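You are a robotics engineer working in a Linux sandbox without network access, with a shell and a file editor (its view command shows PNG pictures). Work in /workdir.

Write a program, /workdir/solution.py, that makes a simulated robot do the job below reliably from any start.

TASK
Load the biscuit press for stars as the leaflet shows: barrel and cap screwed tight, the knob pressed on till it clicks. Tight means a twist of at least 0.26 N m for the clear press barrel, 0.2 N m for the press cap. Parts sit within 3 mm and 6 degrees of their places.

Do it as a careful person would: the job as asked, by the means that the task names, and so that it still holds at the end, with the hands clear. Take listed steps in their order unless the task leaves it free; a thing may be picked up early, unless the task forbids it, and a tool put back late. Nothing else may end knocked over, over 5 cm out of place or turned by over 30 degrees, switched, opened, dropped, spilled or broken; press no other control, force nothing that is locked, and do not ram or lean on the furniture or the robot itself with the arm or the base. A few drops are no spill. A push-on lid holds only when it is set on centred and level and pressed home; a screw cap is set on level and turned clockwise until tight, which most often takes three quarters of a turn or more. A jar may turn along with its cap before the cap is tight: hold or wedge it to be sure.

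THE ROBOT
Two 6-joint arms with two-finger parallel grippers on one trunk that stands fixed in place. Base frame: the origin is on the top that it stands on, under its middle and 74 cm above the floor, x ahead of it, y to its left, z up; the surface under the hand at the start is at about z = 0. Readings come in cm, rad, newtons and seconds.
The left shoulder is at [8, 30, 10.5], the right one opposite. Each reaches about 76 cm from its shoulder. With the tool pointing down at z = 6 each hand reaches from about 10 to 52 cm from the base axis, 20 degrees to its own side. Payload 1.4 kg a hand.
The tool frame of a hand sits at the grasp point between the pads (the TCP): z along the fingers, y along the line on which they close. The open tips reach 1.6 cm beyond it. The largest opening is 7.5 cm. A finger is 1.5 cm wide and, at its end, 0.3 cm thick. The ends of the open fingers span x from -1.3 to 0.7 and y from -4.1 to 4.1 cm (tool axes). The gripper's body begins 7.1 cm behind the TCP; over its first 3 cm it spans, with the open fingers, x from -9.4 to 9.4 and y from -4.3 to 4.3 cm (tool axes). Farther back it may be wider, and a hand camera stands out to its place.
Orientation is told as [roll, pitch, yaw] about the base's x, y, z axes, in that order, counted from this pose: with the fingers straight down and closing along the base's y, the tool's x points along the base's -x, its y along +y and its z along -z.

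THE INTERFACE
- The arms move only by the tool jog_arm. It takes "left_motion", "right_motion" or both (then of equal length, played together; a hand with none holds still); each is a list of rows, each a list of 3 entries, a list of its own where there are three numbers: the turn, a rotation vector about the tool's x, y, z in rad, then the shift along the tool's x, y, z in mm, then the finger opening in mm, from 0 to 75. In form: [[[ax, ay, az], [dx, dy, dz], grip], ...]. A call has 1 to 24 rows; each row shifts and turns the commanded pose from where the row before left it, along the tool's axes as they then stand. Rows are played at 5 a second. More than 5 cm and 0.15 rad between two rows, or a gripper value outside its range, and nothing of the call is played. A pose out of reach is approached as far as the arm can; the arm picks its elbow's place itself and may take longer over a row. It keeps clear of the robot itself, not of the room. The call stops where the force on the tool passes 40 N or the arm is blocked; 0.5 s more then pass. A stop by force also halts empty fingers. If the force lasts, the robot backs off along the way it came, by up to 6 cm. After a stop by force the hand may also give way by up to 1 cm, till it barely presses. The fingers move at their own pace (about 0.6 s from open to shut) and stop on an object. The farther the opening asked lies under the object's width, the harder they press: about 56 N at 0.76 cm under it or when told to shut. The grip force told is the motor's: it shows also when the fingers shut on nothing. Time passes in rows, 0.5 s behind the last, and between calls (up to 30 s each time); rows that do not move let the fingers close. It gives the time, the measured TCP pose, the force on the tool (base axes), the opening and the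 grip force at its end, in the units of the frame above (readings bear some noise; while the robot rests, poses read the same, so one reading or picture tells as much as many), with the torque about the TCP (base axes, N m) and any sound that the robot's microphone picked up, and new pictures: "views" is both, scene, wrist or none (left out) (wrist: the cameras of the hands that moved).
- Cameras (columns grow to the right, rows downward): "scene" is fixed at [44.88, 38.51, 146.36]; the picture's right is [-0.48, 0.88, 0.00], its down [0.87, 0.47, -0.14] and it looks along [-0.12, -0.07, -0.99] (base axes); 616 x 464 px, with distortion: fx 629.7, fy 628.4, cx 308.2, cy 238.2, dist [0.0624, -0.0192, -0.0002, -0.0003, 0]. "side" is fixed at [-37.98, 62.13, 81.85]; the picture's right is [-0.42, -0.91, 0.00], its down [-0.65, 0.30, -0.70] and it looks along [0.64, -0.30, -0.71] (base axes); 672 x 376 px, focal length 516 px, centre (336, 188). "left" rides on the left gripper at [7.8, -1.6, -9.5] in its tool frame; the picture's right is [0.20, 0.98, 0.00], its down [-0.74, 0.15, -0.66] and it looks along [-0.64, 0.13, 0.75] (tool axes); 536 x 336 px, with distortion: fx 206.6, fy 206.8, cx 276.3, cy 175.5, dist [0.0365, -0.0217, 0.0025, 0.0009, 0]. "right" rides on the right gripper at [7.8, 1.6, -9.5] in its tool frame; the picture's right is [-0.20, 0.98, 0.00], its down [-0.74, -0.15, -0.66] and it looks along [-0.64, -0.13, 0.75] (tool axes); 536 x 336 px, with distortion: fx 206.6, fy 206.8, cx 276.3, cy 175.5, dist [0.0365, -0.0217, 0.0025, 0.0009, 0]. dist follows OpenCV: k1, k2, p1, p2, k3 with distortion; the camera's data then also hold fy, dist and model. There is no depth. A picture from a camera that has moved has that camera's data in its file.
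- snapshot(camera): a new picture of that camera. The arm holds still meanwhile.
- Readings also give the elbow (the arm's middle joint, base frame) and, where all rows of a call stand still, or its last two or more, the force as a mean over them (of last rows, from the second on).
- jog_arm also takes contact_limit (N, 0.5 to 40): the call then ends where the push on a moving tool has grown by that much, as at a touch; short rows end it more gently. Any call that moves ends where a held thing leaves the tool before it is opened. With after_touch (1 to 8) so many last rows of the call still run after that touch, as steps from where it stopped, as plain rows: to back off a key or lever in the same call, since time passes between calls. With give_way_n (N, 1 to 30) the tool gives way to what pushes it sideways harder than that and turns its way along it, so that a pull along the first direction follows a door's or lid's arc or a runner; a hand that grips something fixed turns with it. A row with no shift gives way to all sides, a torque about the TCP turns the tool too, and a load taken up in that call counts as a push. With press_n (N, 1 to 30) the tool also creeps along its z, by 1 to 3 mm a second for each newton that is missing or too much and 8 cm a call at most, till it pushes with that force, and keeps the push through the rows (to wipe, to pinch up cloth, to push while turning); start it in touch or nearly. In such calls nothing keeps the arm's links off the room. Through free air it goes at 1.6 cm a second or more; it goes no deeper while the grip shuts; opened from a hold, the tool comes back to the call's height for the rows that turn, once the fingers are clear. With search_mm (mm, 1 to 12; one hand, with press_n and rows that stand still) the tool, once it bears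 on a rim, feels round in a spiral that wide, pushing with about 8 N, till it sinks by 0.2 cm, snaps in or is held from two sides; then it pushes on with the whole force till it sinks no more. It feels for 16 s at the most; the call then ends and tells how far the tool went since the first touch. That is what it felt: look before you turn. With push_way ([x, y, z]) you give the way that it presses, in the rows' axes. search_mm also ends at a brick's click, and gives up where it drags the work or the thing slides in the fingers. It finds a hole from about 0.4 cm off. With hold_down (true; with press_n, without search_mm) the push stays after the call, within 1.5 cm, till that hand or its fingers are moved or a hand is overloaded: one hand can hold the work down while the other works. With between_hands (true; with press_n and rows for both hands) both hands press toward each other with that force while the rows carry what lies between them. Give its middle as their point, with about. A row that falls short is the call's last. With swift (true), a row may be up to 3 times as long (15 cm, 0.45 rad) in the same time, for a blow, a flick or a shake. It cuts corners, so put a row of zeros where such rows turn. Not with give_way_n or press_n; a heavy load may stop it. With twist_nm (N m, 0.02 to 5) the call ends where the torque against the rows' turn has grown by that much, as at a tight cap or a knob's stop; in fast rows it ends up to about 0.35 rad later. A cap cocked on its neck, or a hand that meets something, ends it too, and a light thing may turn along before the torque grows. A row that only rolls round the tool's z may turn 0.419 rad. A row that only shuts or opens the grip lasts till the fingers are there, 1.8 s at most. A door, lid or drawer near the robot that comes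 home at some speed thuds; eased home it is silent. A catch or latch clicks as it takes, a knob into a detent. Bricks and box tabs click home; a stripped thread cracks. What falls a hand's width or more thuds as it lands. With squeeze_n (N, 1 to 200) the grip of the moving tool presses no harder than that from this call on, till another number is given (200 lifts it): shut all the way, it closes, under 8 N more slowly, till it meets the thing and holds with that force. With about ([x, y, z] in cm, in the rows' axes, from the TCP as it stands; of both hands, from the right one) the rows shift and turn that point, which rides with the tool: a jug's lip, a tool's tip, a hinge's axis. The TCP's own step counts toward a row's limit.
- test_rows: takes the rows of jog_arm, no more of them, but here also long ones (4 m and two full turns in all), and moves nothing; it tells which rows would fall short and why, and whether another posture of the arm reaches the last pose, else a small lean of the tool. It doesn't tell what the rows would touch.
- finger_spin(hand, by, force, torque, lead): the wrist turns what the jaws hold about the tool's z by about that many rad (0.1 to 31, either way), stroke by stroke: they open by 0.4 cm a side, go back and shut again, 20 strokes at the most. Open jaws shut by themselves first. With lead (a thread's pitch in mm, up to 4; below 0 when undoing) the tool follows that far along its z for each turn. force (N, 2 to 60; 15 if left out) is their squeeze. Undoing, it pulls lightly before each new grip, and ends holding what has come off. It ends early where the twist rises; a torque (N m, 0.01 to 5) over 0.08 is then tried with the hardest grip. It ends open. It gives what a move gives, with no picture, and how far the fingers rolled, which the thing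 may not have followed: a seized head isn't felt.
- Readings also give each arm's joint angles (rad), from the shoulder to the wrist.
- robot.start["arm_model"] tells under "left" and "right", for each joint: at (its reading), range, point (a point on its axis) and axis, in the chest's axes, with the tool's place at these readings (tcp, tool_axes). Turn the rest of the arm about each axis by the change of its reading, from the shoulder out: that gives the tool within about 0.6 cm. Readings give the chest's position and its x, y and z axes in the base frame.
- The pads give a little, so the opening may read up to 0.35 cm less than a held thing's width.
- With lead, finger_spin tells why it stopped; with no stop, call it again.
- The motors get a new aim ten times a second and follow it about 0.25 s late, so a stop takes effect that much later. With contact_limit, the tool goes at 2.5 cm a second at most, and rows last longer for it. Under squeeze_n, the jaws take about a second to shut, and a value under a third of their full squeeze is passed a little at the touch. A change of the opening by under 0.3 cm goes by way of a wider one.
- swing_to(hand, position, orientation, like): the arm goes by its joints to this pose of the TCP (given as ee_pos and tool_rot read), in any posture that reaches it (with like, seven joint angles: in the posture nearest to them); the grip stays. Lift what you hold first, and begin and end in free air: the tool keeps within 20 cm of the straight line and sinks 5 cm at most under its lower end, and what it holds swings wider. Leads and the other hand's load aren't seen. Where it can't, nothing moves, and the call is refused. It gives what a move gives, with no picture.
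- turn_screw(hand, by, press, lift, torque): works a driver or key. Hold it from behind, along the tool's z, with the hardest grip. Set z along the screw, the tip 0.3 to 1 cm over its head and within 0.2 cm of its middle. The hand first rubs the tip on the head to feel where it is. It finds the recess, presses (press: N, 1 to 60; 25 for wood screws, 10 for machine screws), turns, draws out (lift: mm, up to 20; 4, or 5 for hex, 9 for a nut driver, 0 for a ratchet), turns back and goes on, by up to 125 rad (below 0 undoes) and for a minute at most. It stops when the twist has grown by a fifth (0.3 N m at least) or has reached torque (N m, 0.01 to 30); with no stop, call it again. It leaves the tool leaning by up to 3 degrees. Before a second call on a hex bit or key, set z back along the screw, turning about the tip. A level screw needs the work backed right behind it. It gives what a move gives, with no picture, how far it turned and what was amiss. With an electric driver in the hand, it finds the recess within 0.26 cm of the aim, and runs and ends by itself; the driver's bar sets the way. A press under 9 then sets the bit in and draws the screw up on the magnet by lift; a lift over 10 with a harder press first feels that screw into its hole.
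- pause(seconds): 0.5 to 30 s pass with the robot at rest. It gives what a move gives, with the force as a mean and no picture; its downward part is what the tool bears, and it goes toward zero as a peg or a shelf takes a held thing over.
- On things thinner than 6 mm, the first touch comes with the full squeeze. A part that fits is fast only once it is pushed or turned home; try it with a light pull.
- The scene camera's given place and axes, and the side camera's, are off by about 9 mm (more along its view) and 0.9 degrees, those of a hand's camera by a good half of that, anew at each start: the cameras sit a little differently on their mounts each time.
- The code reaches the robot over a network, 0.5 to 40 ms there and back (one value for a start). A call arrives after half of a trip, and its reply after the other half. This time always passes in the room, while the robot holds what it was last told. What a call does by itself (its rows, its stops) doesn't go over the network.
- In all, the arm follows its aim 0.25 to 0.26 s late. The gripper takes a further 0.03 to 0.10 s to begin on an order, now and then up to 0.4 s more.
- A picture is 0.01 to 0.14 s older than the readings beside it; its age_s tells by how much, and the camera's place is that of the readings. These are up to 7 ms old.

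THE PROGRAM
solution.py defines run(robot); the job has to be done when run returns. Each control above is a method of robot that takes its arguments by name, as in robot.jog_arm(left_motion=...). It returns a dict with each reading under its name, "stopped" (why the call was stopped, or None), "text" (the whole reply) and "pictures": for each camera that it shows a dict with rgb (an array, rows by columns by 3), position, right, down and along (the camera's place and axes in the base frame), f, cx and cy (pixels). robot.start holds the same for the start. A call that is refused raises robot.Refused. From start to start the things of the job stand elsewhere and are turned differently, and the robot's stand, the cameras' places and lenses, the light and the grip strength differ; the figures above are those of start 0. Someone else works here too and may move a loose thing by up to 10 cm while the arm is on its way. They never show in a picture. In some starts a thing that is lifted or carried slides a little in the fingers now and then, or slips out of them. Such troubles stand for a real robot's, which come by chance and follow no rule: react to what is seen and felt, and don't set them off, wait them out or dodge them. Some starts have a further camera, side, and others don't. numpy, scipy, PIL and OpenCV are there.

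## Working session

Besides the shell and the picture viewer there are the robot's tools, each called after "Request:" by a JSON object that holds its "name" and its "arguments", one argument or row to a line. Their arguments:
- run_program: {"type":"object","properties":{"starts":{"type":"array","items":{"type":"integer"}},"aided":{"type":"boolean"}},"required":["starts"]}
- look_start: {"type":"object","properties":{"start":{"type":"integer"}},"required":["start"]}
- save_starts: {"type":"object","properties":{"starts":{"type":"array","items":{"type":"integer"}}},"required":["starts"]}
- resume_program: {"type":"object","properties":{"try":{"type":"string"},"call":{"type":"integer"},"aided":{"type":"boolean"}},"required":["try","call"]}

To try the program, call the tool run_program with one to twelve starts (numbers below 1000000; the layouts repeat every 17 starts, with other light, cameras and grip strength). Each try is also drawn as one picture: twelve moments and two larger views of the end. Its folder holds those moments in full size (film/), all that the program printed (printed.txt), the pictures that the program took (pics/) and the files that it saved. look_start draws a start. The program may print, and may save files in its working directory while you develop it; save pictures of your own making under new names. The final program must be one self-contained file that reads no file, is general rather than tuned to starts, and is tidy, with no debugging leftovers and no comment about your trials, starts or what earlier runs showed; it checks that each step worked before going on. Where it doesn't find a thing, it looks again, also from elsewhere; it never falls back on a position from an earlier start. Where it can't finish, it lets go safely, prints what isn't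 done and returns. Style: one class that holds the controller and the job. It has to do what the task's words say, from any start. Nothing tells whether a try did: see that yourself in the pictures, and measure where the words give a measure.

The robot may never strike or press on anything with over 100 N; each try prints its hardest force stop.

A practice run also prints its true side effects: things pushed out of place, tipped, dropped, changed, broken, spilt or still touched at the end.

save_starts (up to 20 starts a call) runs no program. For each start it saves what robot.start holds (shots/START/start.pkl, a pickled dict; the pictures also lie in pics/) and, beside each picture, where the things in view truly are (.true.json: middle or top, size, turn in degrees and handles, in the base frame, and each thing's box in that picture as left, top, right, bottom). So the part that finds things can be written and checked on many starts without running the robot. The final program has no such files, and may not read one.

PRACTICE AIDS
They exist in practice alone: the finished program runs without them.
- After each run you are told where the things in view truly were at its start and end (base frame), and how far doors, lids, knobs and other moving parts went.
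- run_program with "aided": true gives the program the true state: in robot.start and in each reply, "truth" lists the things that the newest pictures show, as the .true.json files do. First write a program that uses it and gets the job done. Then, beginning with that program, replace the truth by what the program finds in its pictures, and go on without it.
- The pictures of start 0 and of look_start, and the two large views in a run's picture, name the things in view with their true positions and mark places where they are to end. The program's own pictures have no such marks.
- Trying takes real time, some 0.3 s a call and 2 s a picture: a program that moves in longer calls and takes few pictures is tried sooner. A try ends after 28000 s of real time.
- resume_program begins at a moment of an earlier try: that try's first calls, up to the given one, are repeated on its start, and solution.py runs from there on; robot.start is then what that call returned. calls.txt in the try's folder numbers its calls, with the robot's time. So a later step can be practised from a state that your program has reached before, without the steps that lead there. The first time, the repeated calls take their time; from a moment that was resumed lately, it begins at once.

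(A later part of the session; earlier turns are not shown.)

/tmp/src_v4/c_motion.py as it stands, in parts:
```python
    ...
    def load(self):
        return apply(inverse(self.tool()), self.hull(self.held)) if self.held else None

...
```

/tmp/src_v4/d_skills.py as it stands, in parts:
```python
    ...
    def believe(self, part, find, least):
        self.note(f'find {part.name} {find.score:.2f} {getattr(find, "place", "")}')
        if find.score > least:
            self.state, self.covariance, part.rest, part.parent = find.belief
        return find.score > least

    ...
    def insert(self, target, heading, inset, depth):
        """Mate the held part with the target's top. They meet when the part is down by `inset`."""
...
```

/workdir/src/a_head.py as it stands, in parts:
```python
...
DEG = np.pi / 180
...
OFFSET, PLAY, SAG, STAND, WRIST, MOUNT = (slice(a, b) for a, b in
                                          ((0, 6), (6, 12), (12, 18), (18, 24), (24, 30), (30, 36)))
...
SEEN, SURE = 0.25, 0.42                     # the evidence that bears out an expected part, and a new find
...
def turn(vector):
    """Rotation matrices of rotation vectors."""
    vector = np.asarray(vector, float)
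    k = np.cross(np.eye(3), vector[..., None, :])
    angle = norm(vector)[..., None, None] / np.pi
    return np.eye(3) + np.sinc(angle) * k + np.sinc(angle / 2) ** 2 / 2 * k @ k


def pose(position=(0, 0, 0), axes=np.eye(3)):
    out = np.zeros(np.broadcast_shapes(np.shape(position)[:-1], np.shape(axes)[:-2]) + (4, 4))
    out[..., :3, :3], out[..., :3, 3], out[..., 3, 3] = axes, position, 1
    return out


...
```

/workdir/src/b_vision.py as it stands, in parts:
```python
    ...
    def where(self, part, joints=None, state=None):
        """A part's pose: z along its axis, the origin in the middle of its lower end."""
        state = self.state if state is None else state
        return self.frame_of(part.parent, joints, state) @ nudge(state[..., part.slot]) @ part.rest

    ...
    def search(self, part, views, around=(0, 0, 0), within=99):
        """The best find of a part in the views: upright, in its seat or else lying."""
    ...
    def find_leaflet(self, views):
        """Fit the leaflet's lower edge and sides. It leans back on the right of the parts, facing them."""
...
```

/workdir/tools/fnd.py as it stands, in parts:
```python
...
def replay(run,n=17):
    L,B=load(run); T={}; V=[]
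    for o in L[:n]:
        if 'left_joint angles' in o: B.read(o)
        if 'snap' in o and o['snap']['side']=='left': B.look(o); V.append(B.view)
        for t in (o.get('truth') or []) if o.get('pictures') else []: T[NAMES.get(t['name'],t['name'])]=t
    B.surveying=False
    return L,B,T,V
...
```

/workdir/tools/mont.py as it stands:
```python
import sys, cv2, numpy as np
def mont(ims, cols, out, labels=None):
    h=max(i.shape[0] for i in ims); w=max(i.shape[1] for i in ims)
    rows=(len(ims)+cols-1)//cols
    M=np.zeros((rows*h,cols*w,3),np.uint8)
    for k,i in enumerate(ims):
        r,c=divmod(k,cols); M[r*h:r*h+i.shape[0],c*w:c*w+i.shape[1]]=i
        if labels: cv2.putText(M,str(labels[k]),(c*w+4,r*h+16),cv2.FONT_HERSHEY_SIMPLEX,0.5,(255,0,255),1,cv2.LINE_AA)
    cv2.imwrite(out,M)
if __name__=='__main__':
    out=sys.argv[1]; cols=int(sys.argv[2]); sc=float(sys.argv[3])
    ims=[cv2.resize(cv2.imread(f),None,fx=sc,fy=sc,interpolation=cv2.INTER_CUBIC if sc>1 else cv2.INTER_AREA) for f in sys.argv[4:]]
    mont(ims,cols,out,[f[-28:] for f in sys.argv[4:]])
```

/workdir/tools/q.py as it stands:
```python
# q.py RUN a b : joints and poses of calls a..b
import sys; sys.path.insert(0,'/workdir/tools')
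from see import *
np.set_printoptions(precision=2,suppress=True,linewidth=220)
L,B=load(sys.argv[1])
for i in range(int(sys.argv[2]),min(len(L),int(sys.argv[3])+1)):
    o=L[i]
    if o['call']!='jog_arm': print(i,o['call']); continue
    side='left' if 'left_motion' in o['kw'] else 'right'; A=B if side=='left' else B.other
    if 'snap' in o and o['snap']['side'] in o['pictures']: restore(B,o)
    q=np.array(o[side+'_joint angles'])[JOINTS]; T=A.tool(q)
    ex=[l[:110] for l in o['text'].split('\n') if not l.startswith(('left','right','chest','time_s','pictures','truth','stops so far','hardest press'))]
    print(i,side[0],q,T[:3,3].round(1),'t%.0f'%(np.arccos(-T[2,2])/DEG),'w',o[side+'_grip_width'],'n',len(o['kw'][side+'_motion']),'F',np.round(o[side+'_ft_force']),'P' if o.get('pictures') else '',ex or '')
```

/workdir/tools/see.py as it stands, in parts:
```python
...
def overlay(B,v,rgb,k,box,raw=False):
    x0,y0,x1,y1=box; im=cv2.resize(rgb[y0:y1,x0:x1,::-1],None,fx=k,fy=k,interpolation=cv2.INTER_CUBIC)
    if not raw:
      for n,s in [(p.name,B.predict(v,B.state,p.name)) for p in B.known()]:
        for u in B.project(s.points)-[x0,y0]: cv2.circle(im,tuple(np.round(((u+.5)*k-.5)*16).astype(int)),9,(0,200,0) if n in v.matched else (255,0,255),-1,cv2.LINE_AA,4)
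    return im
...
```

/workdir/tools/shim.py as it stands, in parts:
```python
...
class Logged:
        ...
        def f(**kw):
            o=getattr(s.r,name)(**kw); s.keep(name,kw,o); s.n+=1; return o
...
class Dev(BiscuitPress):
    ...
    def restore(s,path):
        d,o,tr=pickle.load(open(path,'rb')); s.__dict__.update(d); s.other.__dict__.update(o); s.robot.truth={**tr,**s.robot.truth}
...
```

```bash
cd /workdir; awk '/== sleeve/,0' runs/032_start7/dev.txt | grep -v test_rows | cut -c1-250 | head -40; for s in 1 3; do awk '/== sleeve/,/== knob/' runs/032_start$s/dev.txt | cut -c1-200; done; grep -l "slipped" runs/*/dev.txt | head -20; grep -h "slipped" runs/*/dev.txt | cut -c1-200
```

```text
== sleeve after call 545 t=736.5
[554] picked F=[0 -0 -1] w=1.85 | slee [31.4 26.5 3.5] t0 d[0.11 0.24 -0.06] t2.2 ev0.60 | foot [23.9 9.1 1.6] t0 d[-0.32 0.26 -0.00] t0.0
[556] FAILED the sleeve slipped out of the fingers F=[0 1 -0] w=0.0 ['stopped in row 9 (left hand): the held thing left the tool; the commanded pose is now the measured one'] | foot [23.9 9.1 1.6] t0 d[-0.32 0.26 -0.00] t0.0
[558] find foot 0.22 [24.73 -3.75  3.63] [23.9, 9.1, 1.6]
[562] find foot 0.53 [23.66  9.32  1.59] [23.9, 9.1, 1.6]
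[562] find sleeve 0.41 [30.26 21.85  1.  ] [30.4, 21.7, 1.0]
[566] find sleeve 0.56 [30.53 21.94  1.  ] [30.4, 21.7, 1.0]
[572] picked F=[0 -0 -1] w=1.9 | slee [30.3 21.7 3.3] t90 d[0.01 0.17 -0.03] t89.2 ev0.66 | foot [23.9 9.1 1.6] t0 d[-0.30 0.27 -0.04] t0.0 ev0.59
[574] FAILED the sleeve slipped out of the fingers F=[-0 -1 -1] w=0.09 ['stopped in row 12 (left hand): the held thing left the tool; the commanded pose is now the measured one'] | foot [23.9 9.1 1.6] t0 d[-0.30 0.27 -0.04] t0.0 ev0.59
[576] find foot 0.00  [23.9, 9.1, 1.6]
[580] find foot 0.53 [23.66  9.31  1.59] [23.9, 9.1, 1.6]
[580] find sleeve 0.18 [44.8 28.4  1. ] [28.3, 30.3, 1.0]
[584] find sleeve 0.59 [28.49 30.53  1.  ] [28.3, 30.3, 1.0]
[592] picked F=[1 -0 -1] w=1.87 | slee [28.5 30.3 3.3] t90 d[0.18 0.22 -0.06] t90.0 ev0.41 | foot [23.9 9.1 1.6] t0 d[-0.27 0.28 -0.02] t0.0 ev0.51
[596] put F=[-0 0 5] w=1.87
[607] picked F=[-1 -0 -0] w=1.87 | slee [28.8 31.3 3.3] t91 d[0.18 0.23 0.03] t88.8 ev0.49 | foot [23.9 9.1 1.6] t0 d[-0.26 0.29 -0.02] t0.0
[611] put F=[-1 0 2] w=1.87
[619] picked F=[0 -0 -0] w=1.89 | slee [29.1 27.3 3.4] t91 d[0.11 0.29 -0.10] t88.2 ev0.52 | foot [23.9 9.1 1.6] t0 d[-0.27 0.28 -0.02] t0.0
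[623] put F=[0 0 3] w=1.89
[632] picked F=[-0 -1 -1] w=1.86 | slee [26.6 34.0 3.2] t90 d[0.25 0.32 -0.16] t89.1 ev0.53 | foot [23.9 9.1 1.6] t0 d[-0.26 0.28 -0.02] t0.0
[634] FAILED the sleeve slipped out of the fingers F=[1 0 0] w=0.0 ['stopped in row 1 (left hand): the held thing left the tool; the commanded pose is now the measured one'] | foot [23.9 9.1 1.6] t0 d[-0.26 0.28 -0.02] t0.0
[636] find foot 0.10 [70.4 17.6  1.6] [23.9, 9.1, 1.6]
[640] find foot 0.52 [23.63  9.29  1.59] [23.9, 9.1, 1.6]
[640] find sleeve 0.17 [44.8 29.2  1. ] [27.5, 34.2, 1.0]
[644] find sleeve 0.59 [27.6  34.58  1.  ] [27.5, 34.2, 1.0]
[653] picked F=[0 0 -1] w=1.89 | slee [27.8 34.2 3.3] t91 d[0.13 0.33 0.07] t88.3 ev0.54 | foot [23.9 9.1 1.6] t0 d[-0.26 0.20 -0.01] t0.0
[657] put F=[1 0 4] w=1.89
[665] picked F=[0 1 -0] w=1.9 | slee [28.0 27.5 3.2] t91 d[0.08 0.34 -0.07] t88.5 ev0.49 | foot [23.9 9.1 1.6] t0 d[-0.29 0.25 -0.01] t0.0
[669] put F=[1 -0 2] w=1.9
[679] picked F=[0 0 -1] w=1.9 | slee [28.1 31.3 2.9] t90 d[0.06 0.21 0.06] t89.1 ev0.51 | foot [23.9 9.1 1.6] t0 d[-0.30 0.25 -0.01] t0.0
[683] put F=[3 -1 6] w=1.9
[700] picked F=[-0 0 -2] w=1.85 | slee [27.7 31.4 3.0] t90 d[0.14 0.22 -0.05] t89.7 ev0.51 | foot [23.9 9.1 1.6] t0 d[-0.31 0.26 -0.01] t0.0
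[704] put F=[1 0 3] w=1.85
[706] FAILED no room to take the sleeve F=[0 -0 -1] w=3.46 | foot [23.9 9.1 1.6] t0 d[-0.30 0.26 -0.01] t0.0
[708] find foot 0.07 [71.2 14.   1.6] [23.9, 9.1, 1.6]
[712] find foot 0.55 [23.58  9.28  1.6 ] [23.9, 9.1, 1.6]
[712] find sleeve 0.19 [44.4 22.   1. ] [27.6, 31.3, 1.0]
[716] find sleeve 0.59 [27.69 31.6   1.  ] [27.6, 31.3, 1.0]
[731] picked F=[0 0 -0] w=1.86 | slee [28.5 31.3 3.2] t91 d[0.22 0.30 -0.03] t90.8 ev0.79 | foot [23.9 9.1 1.6] t0 d[-0.29 0.21 -0.01] t0.0
[735] put F=[-0 -0 8] w=1.86
== sleeve after call 439 t=637.8
[449] picked F=[-1 1 -1] w=1.89 | slee [33.3 35.7 3.5] t0 d[0.20 0.07 0.02] t0.7 ev0.70 | foot [28.3 19.5 1.6] t0 d[0.05 -0.08 0.00] t0.0
[451] aside F=[-1 1 -1] w=1.86 | slee [31.3 18.1 24.4] t1 d[0.07 -0.04 0.07] t1.3 ev0.65 | foot [28.3 19.5 1.6] t0 d[0.08 -0.06 0.00] t0.0
[458] lined F=[-0 -1 -0] w=1.86 | slee [28.0 19.6 22.5] t1 d[0.10 -0.06 0.12] t1.9 ev0.65 | foot [28.3 19.5 1.6] t0 d[0.06 -0.05 0.00] t0.0
[460] down 1.14 F=[0 -0 0] w=1.86 | slee [28.3 19.4 20.9] t1 d[0.07 -0.03 0.08] t0.2 ev0.60 | foot [28.3 19.5 1.6] t0 d[0.06 -0.05 0.00] t0.0
[461] in F=[0 -0 -0] w=1.86 | slee [28.4 19.5 16.2] t1 d[0.04 -0.02 0.07] t0.2 ev0.10 | foot [28.3 19.5 1.6] t0 d[0.07 -0.05 0.00] t0.0 ev0.49
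[463] left F=[0 -0 -0] w=3.47 | slee [28.4 19.5 16.1] t0 d[-0.02 -0.06 -0.01] t0.0 ev0.11 | foot [28.3 19.5 1.6] t0 d[0.08 -0.06 0.00] t0.0
== knob after call 463 t=666.6
== sleeve after call 397 t=589.9
   test_rows: left hand would fall short: row 16 (row 16: the arm would meet the robot's body; short by 0.3 cm and 0.0 rad; no clear posture reaches the last pose from here; it does with the tool turn
   test_rows: left hand would fall short: row 15, 16 (row 15: the arm would meet the robot's body; short by 0.5 cm and 0.0 rad; no clear posture reaches the last pose from here; it does with the tool 
[409] picked F=[-0 1 -1] w=1.86 | slee [15.1 22.8 3.5] t0 d[0.17 -0.25 -0.01] t1.0 ev0.59 | foot [28.4 19.5 1.6] t0 d[0.19 -0.21 -0.00] t0.0
[413] put F=[1 0 7] w=1.86
[421] picked F=[1 -0 -1] w=1.88 | slee [34.7 32.0 3.3] t0 d[0.15 -0.02 -0.03] t0.3 ev0.64 | foot [28.4 19.5 1.6] t0 d[0.21 -0.16 -0.00] t0.0 ev0.70
[423] aside F=[0 0 -1] w=1.88 | slee [31.1 18.2 24.4] t0 d[0.17 -0.19 0.03] t0.1 ev0.64 | foot [28.4 19.5 1.6] t0 d[0.16 -0.16 -0.00] t0.0
[441] lined F=[-0 -0 -1] w=1.88 | slee [28.3 19.5 22.2] t1 d[0.08 -0.09 0.08] t1.8 ev0.65 | foot [28.4 19.5 1.6] t0 d[0.18 -0.17 -0.01] t0.0
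[443] down 1.28 F=[1 -0 1] w=1.88 | slee [28.4 19.6 20.7] t1 d[0.08 -0.11 0.05] t0.2 ev0.60 | foot [28.4 19.5 1.6] t0 d[0.18 -0.18 -0.01] t0.0 ev0.53
[444] in F=[1 0 1] w=1.88 | slee [28.3 19.5 16.1] t1 d[0.17 -0.18 0.06] t0.2 ev0.39 | foot [28.4 19.5 1.6] t0 d[0.17 -0.17 -0.01] t0.0 ev0.62
[446] left F=[-1 0 -0] w=3.49 | slee [28.3 19.5 16.1] t0 d[0.28 -0.19 -0.02] t0.0 ev0.10 | foot [28.4 19.5 1.6] t0 d[0.18 -0.19 -0.01] t0.0
== knob after call 446 t=643.8
runs/024_start1/dev.txt
runs/032_start7/dev.txt
[291] FAILED the plunger slipped out of the fingers F=[1 0 2] w=0.0 ['hardest press of base, trunk or arm so far: 52 N', 'stopped in row 3 (left hand): the held thing left the tool; the commanded pose
[582] FAILED the foot slipped out of the fingers F=[-0 0 -0] w=2.2 ['hardest press of base, trunk or arm so far: 52 N'] | foot [27.2 19.9 1.7] t1 d[0.28 -0.17 -0.10] t0.0 ev0.59
[556] FAILED the sleeve slipped out of the fingers F=[0 1 -0] w=0.0 ['stopped in row 9 (left hand): the held thing left the tool; the commanded pose is now the measured one'] | foot [23.9 9.1 1.6] t0 
[574] FAILED the sleeve slipped out of the fingers F=[-0 -1 -1] w=0.09 ['stopped in row 12 (left hand): the held thing left the tool; the commanded pose is now the measured one'] | foot [23.9 9.1 1.6]
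[634] FAILED the sleeve slipped out of the fingers F=[1 0 0] w=0.0 ['stopped in row 1 (left hand): the held thing left the tool; the commanded pose is now the measured one'] | foot [23.9 9.1 1.6] t0 d
```

```bash
cd /workdir; python3 tools/q.py runs/032_start7 548 576 | cut -c1-260; python3 tools/q.py runs/032_start7 628 635 | cut -c1-260
```

```text
548 l [ 0.12 -0.22  2.39  0.57  1.57 -0.03] [31.  27.   4.2] t27 w 4.75 n 3 F [-1.  0. -0.] P 
549 l [ 0.12 -0.18  2.45  0.47  1.57 -0.03] [31.1 27.1  2.1] t27 w 4.75 n 4 F [-0.  0.  1.] P 
550 l [ 0.12 -0.18  2.45  0.47  1.58 -0.03] [31. 27.  2.] t26 w 4.75 n 1 F [ 1. -0.  0.]  
551 l [ 0.12 -0.18  2.45  0.47  1.57 -0.03] [31.  27.   1.9] t26 w 4.75 n 1 F [ 1. -1.  1.]  
552 l [ 0.13 -0.19  2.46  0.47  1.57 -0.03] [31.  26.8  2. ] t27 w 4.75 n 1 F [ 2. -0. -0.]  
553 l [ 0.13 -0.19  2.46  0.46  1.58 -0.03] [31.  26.8  2. ] t27 w 1.89 n 1 F [ 0. -0.  0.]  
554 l [ 0.13 -0.23  2.39  0.57  1.58 -0.03] [31.  26.8  4.4] t27 w 1.85 n 3 F [ 0. -0. -1.] P 
555 test_rows
556 l [ 0.58 -0.11  1.73  1.08  1.55 -0.06] [30.3 12.9 18.3] t28 w 0.0 n 12 F [ 0.  1. -0.] P ['stopped in row 9 (left hand): the held thing left the tool; the commanded pose is now the measured one']
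557 l [ 0.58 -0.11  1.73  1.09  1.55 -0.06] [30.3 12.9 18.3] t28 w 1.61 n 1 F [ 1. -1. -1.]  
558 l [ 0.57 -0.04  1.43  1.32  1.55 -0.07] [30.4 13.  24.1] t28 w 1.61 n 5 F [ 0.  1. -0.] P 
559 test_rows
560 l [ 0.86 -0.42  1.84  1.11  1.45  0.89] [17.2  6.6 24.3] t39 w 1.61 n 8 F [1. 0. 1.] P 
561 test_rows
562 l [ 0.76 -0.28  1.81  0.99  1.71 -1.39] [32.3 11.8 24.3] t39 w 1.61 n 21 F [ 0. -1.  1.] P 
563 test_rows
564 l [ 0.   -0.25  1.98  1.07  1.69 -0.82] [31.7 35.1 15.5] t23 w 1.61 n 11 F [ 0. -0.  1.] P 
565 test_rows
566 l [ 1.04 -0.53  2.09  1.37  1.58 -0.02] [11.9 17.5 15.5] t15 w 1.61 n 7 F [0. 1. 0.] P 
567 test_rows
568 l [ 0.33  0.09  2.    1.02  1.61 -0.09] [29.8 22.6  5.8] t5 w 4.72 n 10 F [-0. -0. -1.] P 
569 l [ 0.33  0.1   2.05  0.96  1.6  -0.09] [29.6 22.5  4.1] t5 w 4.72 n 3 F [-0.  1.  0.] P 
570 l [ 0.34  0.14  2.12  0.86  1.59 -0.09] [29.5 22.3  1.7] t5 w 4.72 n 4 F [0. 0. 1.] P 
571 l [ 0.34  0.14  2.12  0.86  1.59 -0.09] [29.4 22.4  1.5] t5 w 1.9 n 1 F [ 0. -0.  0.]  
572 l [ 0.33  0.1   2.06  0.96  1.59 -0.09] [29.4 22.4  4. ] t5 w 1.9 n 4 F [ 0. -0. -1.] P 
573 test_rows
574 l [-0.08 -0.14  2.31  1.06  1.52 -1.81] [26.9 35.1  3.6] t5 w 0.09 n 12 F [-0. -1. -1.] P ['stopped in row 12 (left hand): the held thing left the tool; the commanded pose is now the measured one']
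575 l [-0.08 -0.13  2.31  1.06  1.52 -1.81] [26.9 35.1  3.6] t5 w 1.68 n 1 F [-1.  0. -1.]  
576 l [-0.07 -0.19  1.89  1.52  1.52 -1.8 ] [27.2 35.  15.2] t5 w 1.68 n 9 F [ 1.  0. -1.] P 
628 l [-0.18  0.45  1.77  1.41  1.6   0.05] [27.3 34.5  4.4] t24 w 4.78 n 4 F [0. 0. 1.] P 
629 l [-0.18  0.49  1.81  1.33  1.6   0.06] [27.2 34.5  2. ] t25 w 4.78 n 4 F [-1.  0.  1.] P 
630 l [-0.18  0.49  1.81  1.32  1.61  0.06] [27.3 34.5  1.9] t24 w 4.78 n 1 F [-1. -0.  1.]  
631 l [-0.18  0.5   1.82  1.32  1.61  0.06] [27.3 34.4  1.7] t25 w 1.88 n 1 F [0. 0. 1.]  
632 l [-0.18  0.46  1.77  1.4   1.61  0.06] [27.5 34.4  3.9] t24 w 1.86 n 3 F [-0. -1. -1.] P 
633 test_rows
634 l [-0.17  0.46  1.76  1.4   1.61  0.06] [27.6 34.4  4. ] t24 w 0.0 n 4 F [1. 0. 0.] P ['stopped in row 1 (left hand): the held thing left the tool; the commanded pose is now the measured one']
635 l [-0.17  0.46  1.76  1.4   1.6   0.06] [27.6 34.4  4. ] t24 w 1.59 n 1 F [ 0. -0. -0.]  
```

```bash
cd /workdir; cat tools/fnd.py; cat par.sh; cat tools/fake.py; cut -c1-200 runs/032_start0/dev.txt | head -60
```

```text
import sys,pickle,glob,time; sys.path.insert(0,'/workdir/tools')
from see import *
exec(open('/workdir/tools/shim.py').read().split('class Logged')[0])
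BiscuitPress.note=lambda *a:None
def replay(run,n=17):
    L,B=load(run); T={}; V=[]
    for o in L[:n]:
        if 'left_joint angles' in o: B.read(o)
        if 'snap' in o and o['snap']['side']=='left': B.look(o); V.append(B.view)
        for t in (o.get('truth') or []) if o.get('pictures') else []: T[NAMES.get(t['name'],t['name'])]=t
    B.surveying=False
    return L,B,T,V
if __name__=='__main__':
  for run in sys.argv[1:]:
    L,B,T,V=replay(run); t0=time.time(); out=run[-7:]
    for n in ('clover disc','ribbon disc','ring','star disc','foot','cap','dough','knob','barrel','sleeve','plunger'):
        p=B.parts[n]; t1=time.time(); f=B.search(p,V); B.believe(p,f,SURE)
        if n=='foot': B.find_leaflet(V)
        out+=f" {n[:3]} {f.score*100:2.0f} {norm(f.place-T[n]['centre']) if f.score else -1:.1f} {time.time()-t1:.0f}s"
    print(out,'max %.2f'%max(norm(B.middle(p)-T[p.name]['centre']) for p in B.known()),round(time.time()-t0),flush=True)
#!/bin/bash
# par.sh script args... : two at a time
s=$1; shift; printf '%s\n' "$@" | OMP_NUM_THREADS=1 OPENBLAS_NUM_THREADS=1 xargs -P2 -n1 python3 $s 2>&1
# kinematic stand-in for the robot: checks planning only.  fake.py N... (N>=100: layout N%17 with shuffled parts)
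import sys,os,glob,json,pickle
exec(''.join(open(f).read() for f in sorted(glob.glob('/workdir/src/[a-z]_*.py')))+open('/workdir/tools/shim.py').read())
def things(s):
    T={}
    for f in glob.glob(f'/workdir/shots/{s%17}/pics/*.true.json'):
        for t in json.load(open(f))['things']: T[NAMES.get(t['name'],t['name'])]=t
    if s>=100:
        rng=np.random.default_rng(s); placed=[]
        for n in ('foot','barrel','dough','plunger','cap','sleeve','knob'):
            while True:
                c=np.array([rng.uniform(2,44),rng.uniform(2,39)])
                if n=='dough' and rng.random()<.5: c=np.array([rng.uniform(58,68),rng.uniform(2,38)])
                if 18<norm(c-[6,30])<67.5 and norm(c)>11 and all(norm(c-p)>8 for p in placed) and not(abs(c[0]-T['disc rest']['centre'][0])<8 and c[1]>2) and c[1]>T['leaflet']['centre'][1]+9.65+7: break
            placed.append(c); T[n]=dict(T[n],centre=[*c,0],tilt=0,foot_top_z=[0,0])
    return T
class Fake:
    class Refused(Exception): pass
    def __init__(s,n):
        s.start=pickle.load(open(f'/workdir/shots/{n%17}/start.pkl','rb')); s.n=n; s.T=things(n); s.start.setdefault('stopped',None); s.start.setdefault('text','')
        s.A={k:Record(B=BiscuitPress(s,k),w=7.5) for k in ('left','right')}; s.t=0; s.calls=0; s.pics=0; s.q3=9
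        for a in s.A.values(): a.q=a.B.joints; a.T=a.B.reading(a.q); a.B.limits[2,0]=.35
    def reply(s,text='',pic=False):
        o={'stopped':None,'text':text,'time_s':s.t,'pictures':{},'heard':'snap'}
        for k,a in s.A.items(): o.update({k+'_joint angles':np.insert(a.q,2,0),k+'_grip_width':a.w,k+'_ft_force':np.zeros(3),k+'_wrist_torque':np.zeros(3),k+'_ee_pos':a.T[:3,3],k+'_grasp_force':0})
        return o
    def jog_arm(s,left_motion=None,right_motion=None,views=None,**kw):
        rows=left_motion or right_motion; a=s.A['left' if left_motion else 'right']
        assert 1<=len(rows)<=24; text=''; s.calls+=1; s.pics+=bool(views)
        for r,d,g in rows:
            assert norm(np.array(r))<=0.15 and norm(np.array(d))<=50 and 0<=g<=75,(r,d,g)
            a.T=a.T@pose(np.array(d)/10,turn(r)); q,room=a.B.solve(a.T,a.q); s.t+=.2
            if room<-1e-3: text='out of reach'; a.q=np.clip(q,*a.B.limits.T); a.T=a.B.reading(a.q); print('  short',room,q); break
            if a.B.leeway(q)<0: text='out of reach'; a.T=a.B.reading(a.q); print('  self',a.B.leeway(q),q); break
            a.q=q; s.q3=min(s.q3,q[2])
            if g: a.w=g/10
            elif 'squeeze_n' in kw:
                f=sys._getframe()
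                while f.f_code.co_name not in('shut','hold'): f=f.f_back
                a.w=f.f_locals.get('width',5.95)
        s.t+=.5; return s.reply(text,views)
    def snapshot(s,camera): s.pics+=1; return {'pictures':{}}
    def test_rows(s,left_motion):
        a=s.A['left']; T,q=a.T,a.q; s.tests=getattr(s,'tests',0)+1; assert len(left_motion)<=24
        assert sum(norm(np.array(d)) for r,d,g in left_motion)<4000 and sum(norm(np.array(r)) for r,d,g in left_motion)<4*np.pi
        for r,d,g in left_motion:
            T=T@pose(np.array(d)/10,turn(r)); q,room=a.B.solve(T)
            if room>0 and a.B.leeway(q)<0: return {'text':'short','left hand would fall short':'row %d (x)'%len(left_motion)}
        return {'text':'every row is in reach'}
class Blind(Dev):
    def look(s,reply=None): s.view=Record(shown={n:1 for n in PARTS},joints=s.joints,free=np.ones((336,536),bool))
    def survey(s):
        s.look(); s.robot.truth=s.robot.r.T; s.seed(); t=s.robot.truth['barrel']
        if t['tilt']>0: s.assume(s.parts['barrel'],pose([*t['centre'][:2],0],turn(Z*float(os.environ.get('H',46))*DEG))@s.lying(s.parts['barrel']),STANDING)
        if os.environ.get('LIE'):
            rng=np.random.default_rng(s.robot.r.n); p=s.parts[rng.choice(['barrel','dough','plunger','sleeve','knob'])]; c=s.middle(p)*[1,1,0]; s.lie=p.name
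            for k in range(200):
                s.assume(p,pose(c+k*0.03*rng.normal(size=3)*[1,1,0],turn(Z*rng.uniform(0,7)))@s.lying(p),STANDING); h=s.hull(p)
                if s.to_room(h).min()>.3 and all(s.to_part(o,h).min()>.3 for o in s.known() if o is not p): break
        s.glide(pose(Z*3.5)@s.tool()); s.play([s.reach(pose(Z*16.3)@s.viewpoint(*SURVEY[-1]))[0]]); s.picks=[]
    def hangs(s): s.rise(2.5); return True
    def locate(s,part,views=()): return views
    def pick(s,part,spin,grip):
        s.A0=s.reach(s.where(part)@spin@grip)[0]; super().pick(part,spin,grip); s.picks.append('%s%.0f'%(part.name[:2],np.arctan2(grip[0,2],-grip[2,2])/DEG)+('' if (l:=s.leeway(s.A0))>1.3 else '(%.1f)'%l))
    def say(s,*a):
        if VERB or 'FAILED' in a[0]: print('   ',*[str(x)[:150] for x in a])
    def checkpoint(s,tag): s.tag=tag
    def twist(s): s.tw=getattr(s,'tw',0)+0.025; return s.tw
VERB=bool(os.environ.get('V')); SEED=False
if __name__=='__main__':
    os.chdir('/tmp'); FRICTION*=0; LASH*=0; STIFFNESS=STIFFNESS*1e6
    for n in map(int,sys.argv[1:]):
        t0=time.time(); f=Fake(n); d=Blind(Logged(f)); d.work()
        print(n,f.calls,f.pics,f.tests,round(f.t),round(time.time()-t0),d.where(d.parts['foot'])[:2,3],'q3 %.2f'%f.q3,*d.picks,getattr(d,'lie',''),flush=True)
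[16] find clover disc 0.68 [48.27 27.08  1.99] [47.9, 27.1, 2.0]
[16] find ribbon disc 0.73 [47.73 11.93  1.99] [47.1, 12.3, 2.0]
[16] find ring 0.62 [48.74 34.32  1.96] [48.4, 34.5, 2.0]
[16] find star disc 0.65 [47.98 19.46  2.  ] [47.5, 19.7, 2.0]
[16] find foot 0.65 [26.69 36.22  1.58] [26.4, 36.1, 1.6]
[16] find cap 0.74 [38.04 39.51  1.37] [37.8, 39.5, 1.4]
[16] find dough 0.72 [34.79 15.52  4.51] [34.8, 15.5, 4.5]
[16] find knob 0.67 [20.62 12.74  1.7 ] [20.7, 12.6, 1.7]
[16] find barrel 0.35 [-6.27 13.13  2.52] [-5.9, 12.7, 2.5]
[16] find sleeve 0.67 [10.31 14.4   1.08] [10.4, 14.2, 1.1]
[16] find plunger 0.54 [27.76 16.47  4.93] [27.8, 16.4, 5.0]
[16] find barrel 0.34 [-6.32 13.03  2.51] [-5.9, 12.7, 2.5]
[20] find barrel 0.33 [-6.34 13.09  2.52] [-5.9, 12.7, 2.5]
[25] find barrel 0.27 [57.07 25.91  2.52] [-5.9, 12.7, 2.5]
[29] find barrel 0.00  [-5.9, 12.7, 2.5]
[33] find barrel 0.22 [48.91 43.87  2.52] [-5.9, 12.7, 2.5]
[37] find barrel 0.25 [23.03  9.19  2.52] [-5.9, 12.7, 2.5]
[41] find barrel 0.16 [18.4  10.4   2.52] [-5.9, 12.7, 2.5]
[45] find barrel 0.30 [47.36 40.21  2.51] [-5.9, 12.7, 2.5]
[49] find barrel 0.00  [-5.9, 12.7, 2.5]
[53] find barrel 0.24 [15.51 38.99  2.52] [-5.9, 12.7, 2.5]
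[57] find barrel 0.25 [19.93  8.32  2.52] [-5.9, 12.7, 2.5]
[61] find barrel 0.22 [52.57 11.97  2.53] [-5.9, 12.7, 2.5]
[65] find barrel 0.28 [51.44 44.32  2.52] [-5.9, 12.7, 2.5]
[69] find barrel 0.29 [48.47 40.19  2.51] [-5.9, 12.7, 2.5]
[73] find barrel 0.30 [49.82 40.37  2.53] [-5.9, 12.7, 2.5]
[77] find barrel 0.15 [52.8  36.4   2.52] [-5.9, 12.7, 2.5]
[81] find barrel 0.24 [24.16 10.33  2.52] [-5.9, 12.7, 2.5]
   test_rows: left hand would fall short: row 9, 10, 11, 12, 13, 14, 15, 16 (row 9: the arm would meet the robot's body; short by 0.8 cm and 0.017 rad; no clear posture reaches the last pose from here
[86] find barrel 0.34 [-6.24 13.05  2.52] [-5.9, 12.7, 2.5]
[90] find barrel 0.35 [-6.15 13.16  2.52] [-5.9, 12.7, 2.5]
== foot after call 95 t=324.2
[103] picked F=[0 0 -0] w=5.94 | foot [26.4 36.0 4.0] t0 d[0.09 0.14 -0.00] t0.6 ev0.55
[107] put F=[-0 -2 6] w=5.94
== star disc after call 109 t=354.6
[122] picked F=[-1 0 -1] w=4.8 | star [47.6 19.7 4.4] t0 d[0.06 -0.04 0.02] t0.2 ev0.72 | foot [27.7 31.3 1.6] t0 d[0.07 0.23 -0.00] t0.0
[124] aside F=[1 -1 -0] w=4.8 | star [30.5 31.5 6.1] t0 d[0.15 0.17 -0.00] t0.4 ev0.85 | foot [27.7 31.3 1.6] t0 d[0.07 0.24 -0.00] t0.0 ev0.72
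[127] lined F=[2 -1 0] w=4.8 | star [27.8 31.3 4.3] t1 d[0.10 0.27 -0.03] t1.2 ev0.95 | foot [27.7 31.3 1.6] t0 d[0.07 0.25 -0.00] t0.0 ev0.65
[130] left F=[-0 -1 -0] w=6.4 | star [27.6 31.9 1.8] t0 d[0.23 0.28 -0.08] t0.6 ev0.87 | foot [27.6 31.9 1.6] t0 d[0.16 0.25 -0.00] t0.0 ev0.70
== ring after call 130 t=378.5
[136] picked F=[-0 0 0] w=4.89 | ring [48.2 34.4 4.3] t0 d[0.25 -0.01 0.00] t1.1 ev0.89 | foot [27.6 31.9 1.6] t0 d[0.15 0.24 -0.00] t0.0
[138] aside F=[0 -0 0] w=4.89 | ring [30.5 32.3 5.9] t1 d[0.06 0.24 -0.02] t0.8 ev0.89 | foot [27.6 31.9 1.6] t0 d[0.11 0.26 -0.00] t0.0 ev0.71
[149] lined F=[0 1 0] w=4.89 | ring [27.8 32.0 4.5] t2 d[0.08 0.17 0.01] t1.6 ev0.88 | foot [27.6 31.9 1.6] t0 d[0.16 0.23 -0.01] t0.0 ev0.68
[152] left F=[0 -0 -0] w=6.5 | ring [27.7 31.9 2.2] t0 d[0.07 0.21 0.11] t0.8 ev0.79 | foot [27.6 31.9 1.6] t0 d[0.14 0.22 -0.01] t0.0 ev0.68
== barrel after call 152 t=402.0
[152] FAILED no room to take the barrel F=[0 -0 -0] w=6.5 | foot [27.6 31.9 1.6] t0 d[0.14 0.22 -0.01] t0.0 ev0.68
[154] find foot 0.63 [27.81 32.09  1.6 ] [27.6, 31.9, 1.6]
[154] find barrel 0.25 [29.34 10.28  2.52] [-5.9, 12.7, 2.5]
[158] find barrel 0.10 [27.75 32.07  8.19] [-5.9, 12.7, 2.5]
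[163] find barrel 0.33 [-6.22 13.15  2.52] [-5.9, 12.7, 2.5]
[167] find barrel 0.33 [-6.26 13.27  2.51] [-5.9, 12.7, 2.5]
[171] find barrel 0.33 [-6.05 13.16  2.52] [-5.9, 12.7, 2.5]
[175] find barrel 0.34 [-6.17 13.1   2.52] [-5.9, 12.7, 2.5]
[175] FAILED no room to take the barrel F=[1 -1 -1] w=7.5 | foot [27.6 31.9 1.6] t0 d[0.16 0.18 -0.01] t0.0
[177] find foot 0.00  [27.6, 31.9, 1.6]
[182] find foot 0.65 [27.82 32.05  1.6 ] [27.6, 31.9, 1.6]
[182] find barrel 0.40 [33.34  6.59  2.52] [-5.9, 12.7, 2.5]
[186] JUMP ribbon disc 0.10 0.82 F=[-2 -0 0] w=7.5 | foot [27.6 31.9 1.6] t0 d[0.22 0.15 -0.00] t0.0
[186] find barrel 0.12 [29.2   8.8   2.52] [-5.9, 12.7, 2.5]
[190] find barrel 0.33 [-6.19 13.16  2.51] [-5.9, 12.7, 2.5]
```

```bash
cd /workdir; ls -d runs/*_start0 runs/*_start17 runs/*_start34 2>/dev/null; cat > tools/fb.py <<'E'
import sys; sys.path.insert(0,'/workdir/tools')
from fnd import *
for run in sys.argv[1:]:
    L,B,T,V=replay(run); out=run[-12:]
    for n in ('clover disc','ribbon disc','ring','star disc','foot','cap','dough','knob','barrel'):
        p=B.parts[n]; t1=time.time(); f=B.search(p,V); B.believe(p,f,SURE)
        if n=='foot': B.find_leaflet(V)
    print(out,f"{f.score:.2f} {f.place-T[n]['centre']} {time.time()-t1:.0f}s",flush=True)
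E
./par.sh tools/fb.py runs/032_start{0,1,3,7} runs/021_start{24,25,26,27,28,29}
```

```text
runs/006_start0
runs/021_start17
runs/027_start0
runs/032_start0
s/032_start1 0.41 [ 0.09 -0.04  0.01] 153s
s/032_start0 0.28 [-0.23  0.43  0.03] 154s
s/032_start3 0.51 [ 0.06 -0.11  0.  ] 5s
s/032_start7 0.46 [-0.35 -0.06  0.01] 7s
/021_start24 0.48 [ 0.04 -0.1  -0.01] 5s
/021_start25 0.56 [ 0.13 -0.35 -0.  ] 4s
/021_start26 0.45 [0.4  0.06 0.  ] 4s
/021_start27 0.44 [0.22 0.06 0.  ] 5s
/021_start28 0.51 [-0.07  0.1   0.  ] 4s
/021_start29 0.50 [ 0.08 -0.05 -0.01] 5s
```

```bash
cd /workdir; python3 tools/see.py runs/032_start0 1.2 3 15,16,18,20,84,86,88,90,161 0,0,536,336 raw
```

```text
(no output)
```

View /workdir/out/m.png

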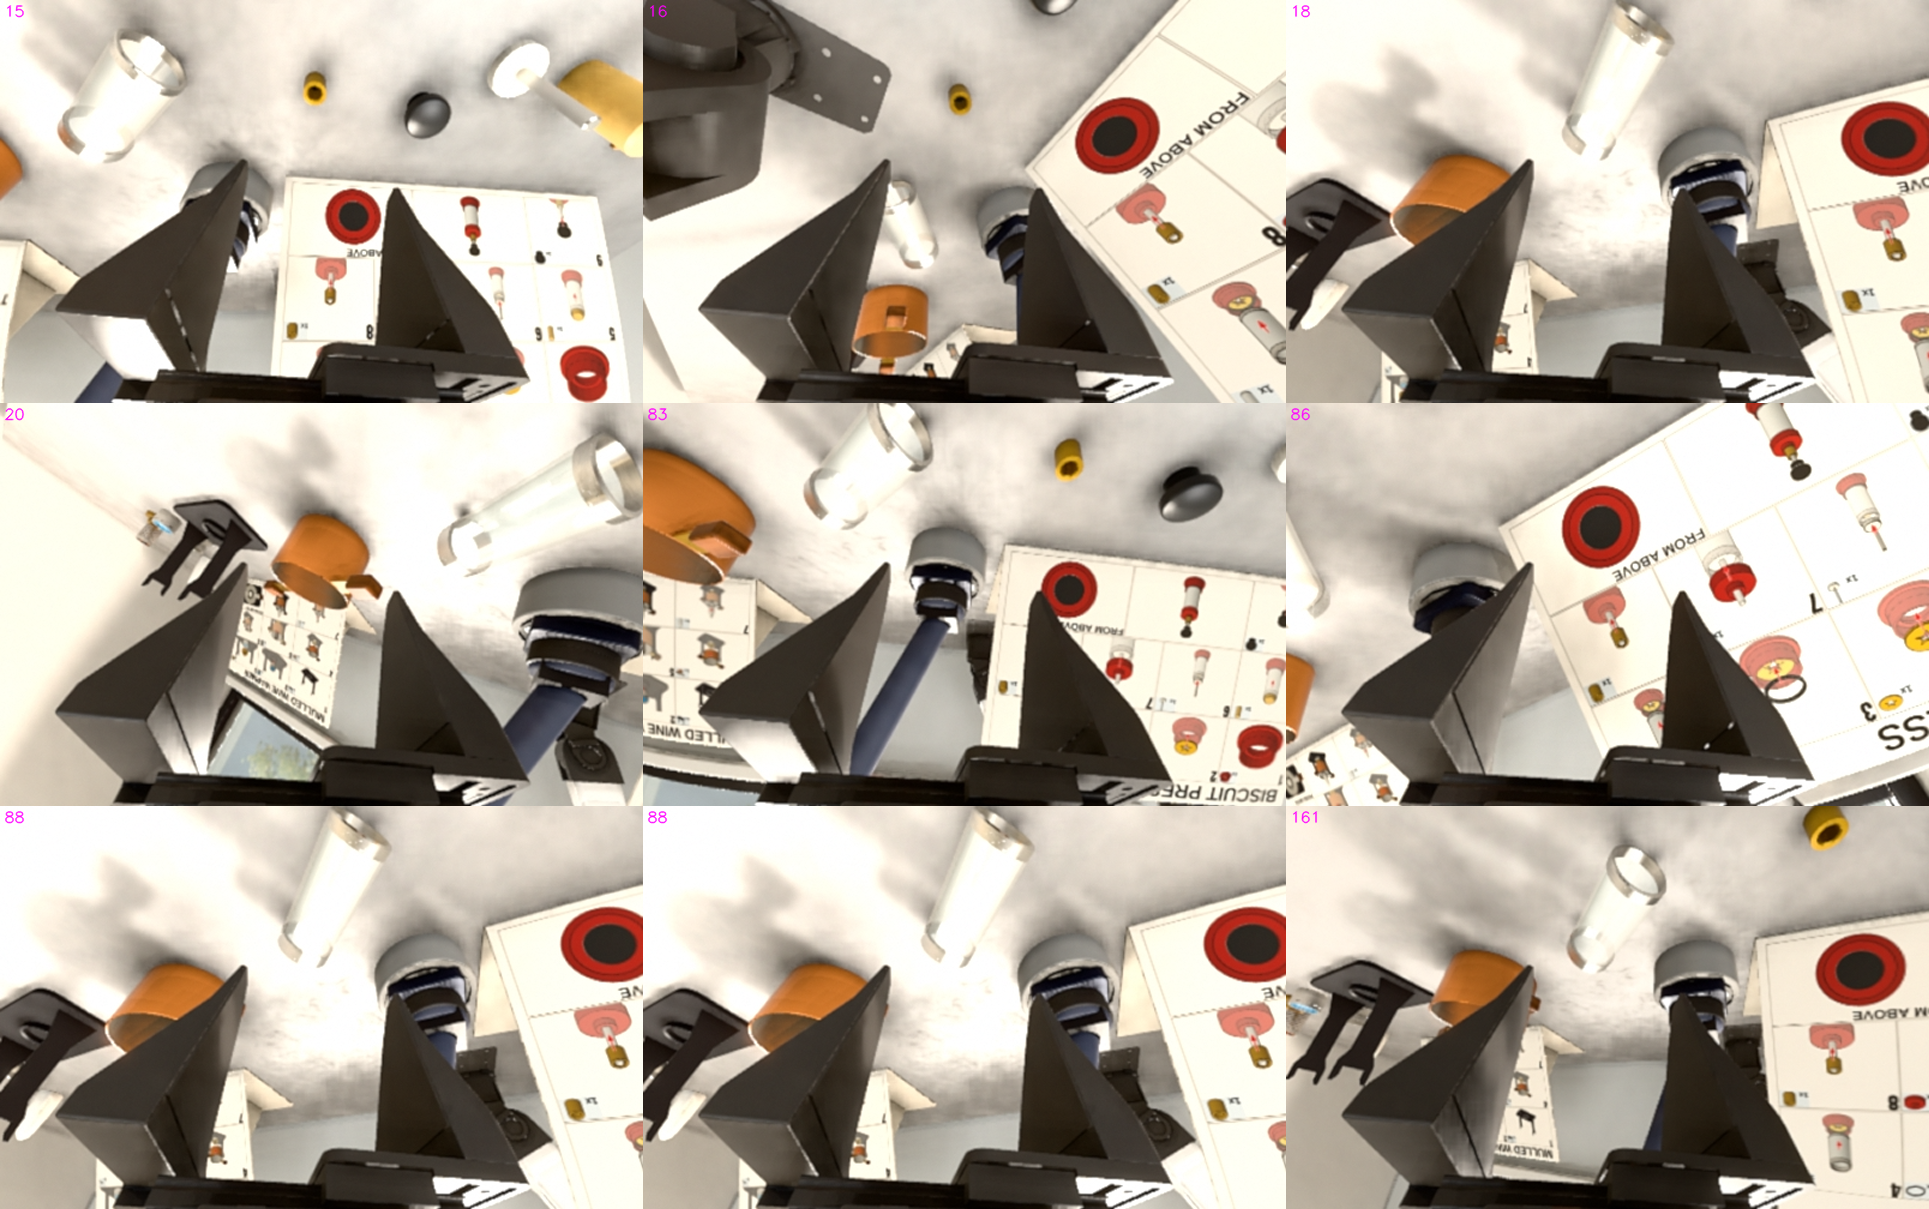

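```bash
cd /workdir; cat > tools/fb2.py <<'E'
import sys; sys.path.insert(0,'/workdir/tools')
from fnd import *
run='runs/032_start0'
L,B=load(run); ims=[]
pairs=eval(sys.argv[1])
for pair in pairs:
    V=[restore(B,L[i])[1] for i in pair]; p=B.parts['barrel']; p.rest=None
    B.covariance=np.zeros_like(B.covariance); B.covariance[PLAY,PLAY]=np.eye(6)*(0.1*DEG)**2
    B.leaflet=pose([39,-13,0])@pose([0,9.65,0],turn(X*35.5*DEG)) if 0 else None
    t=time.time()
    spot=np.array([-6,13,0.]); f=B.search(p,V,spot,4)
    B.believe(p,f,0.01)
    if f.score>0.01:
        ims+=[overlay(B,v,L[i]['pictures']['left']['rgb'],2,(0,0,536,200)) for i,v in zip(pair,V) if not setattr(v,'matched',['barrel'])]
        print(pair,'%.2f'%f.score,f.place,B.where(p)[:3,2],round(time.time()-t),flush=True)
mont(ims,2,'out/m.png')
E
python3 tools/fb2.py "[(15,16),(18,20),(88,90),(161,163)]"
```

```text
(15, 16) 0.29 [-5.61 12.71  2.54] [-0.78 -0.63  0.  ] 2
(18, 20) 0.30 [-6.32 13.14  2.52] [-0.77 -0.63  0.  ] 2Traceback (most recent call last):
  File "/workdir/tools/fb2.py", line 7, in <module>
    V=[restore(B,L[i])[1] for i in pair]; p=B.parts['barrel']; p.rest=None
       ~~~~~~~^^^^^^^^
  File "/workdir/tools/see.py", line 13, in restore
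    v=B.develop(o['pictures'][s['side']]); v.matched=s['matched']; return B,v,o['pictures'][s['side']]['rgb']
                ~~~~~~~~~~~~~^^^^^^^^^^^
KeyError: 'right'
```

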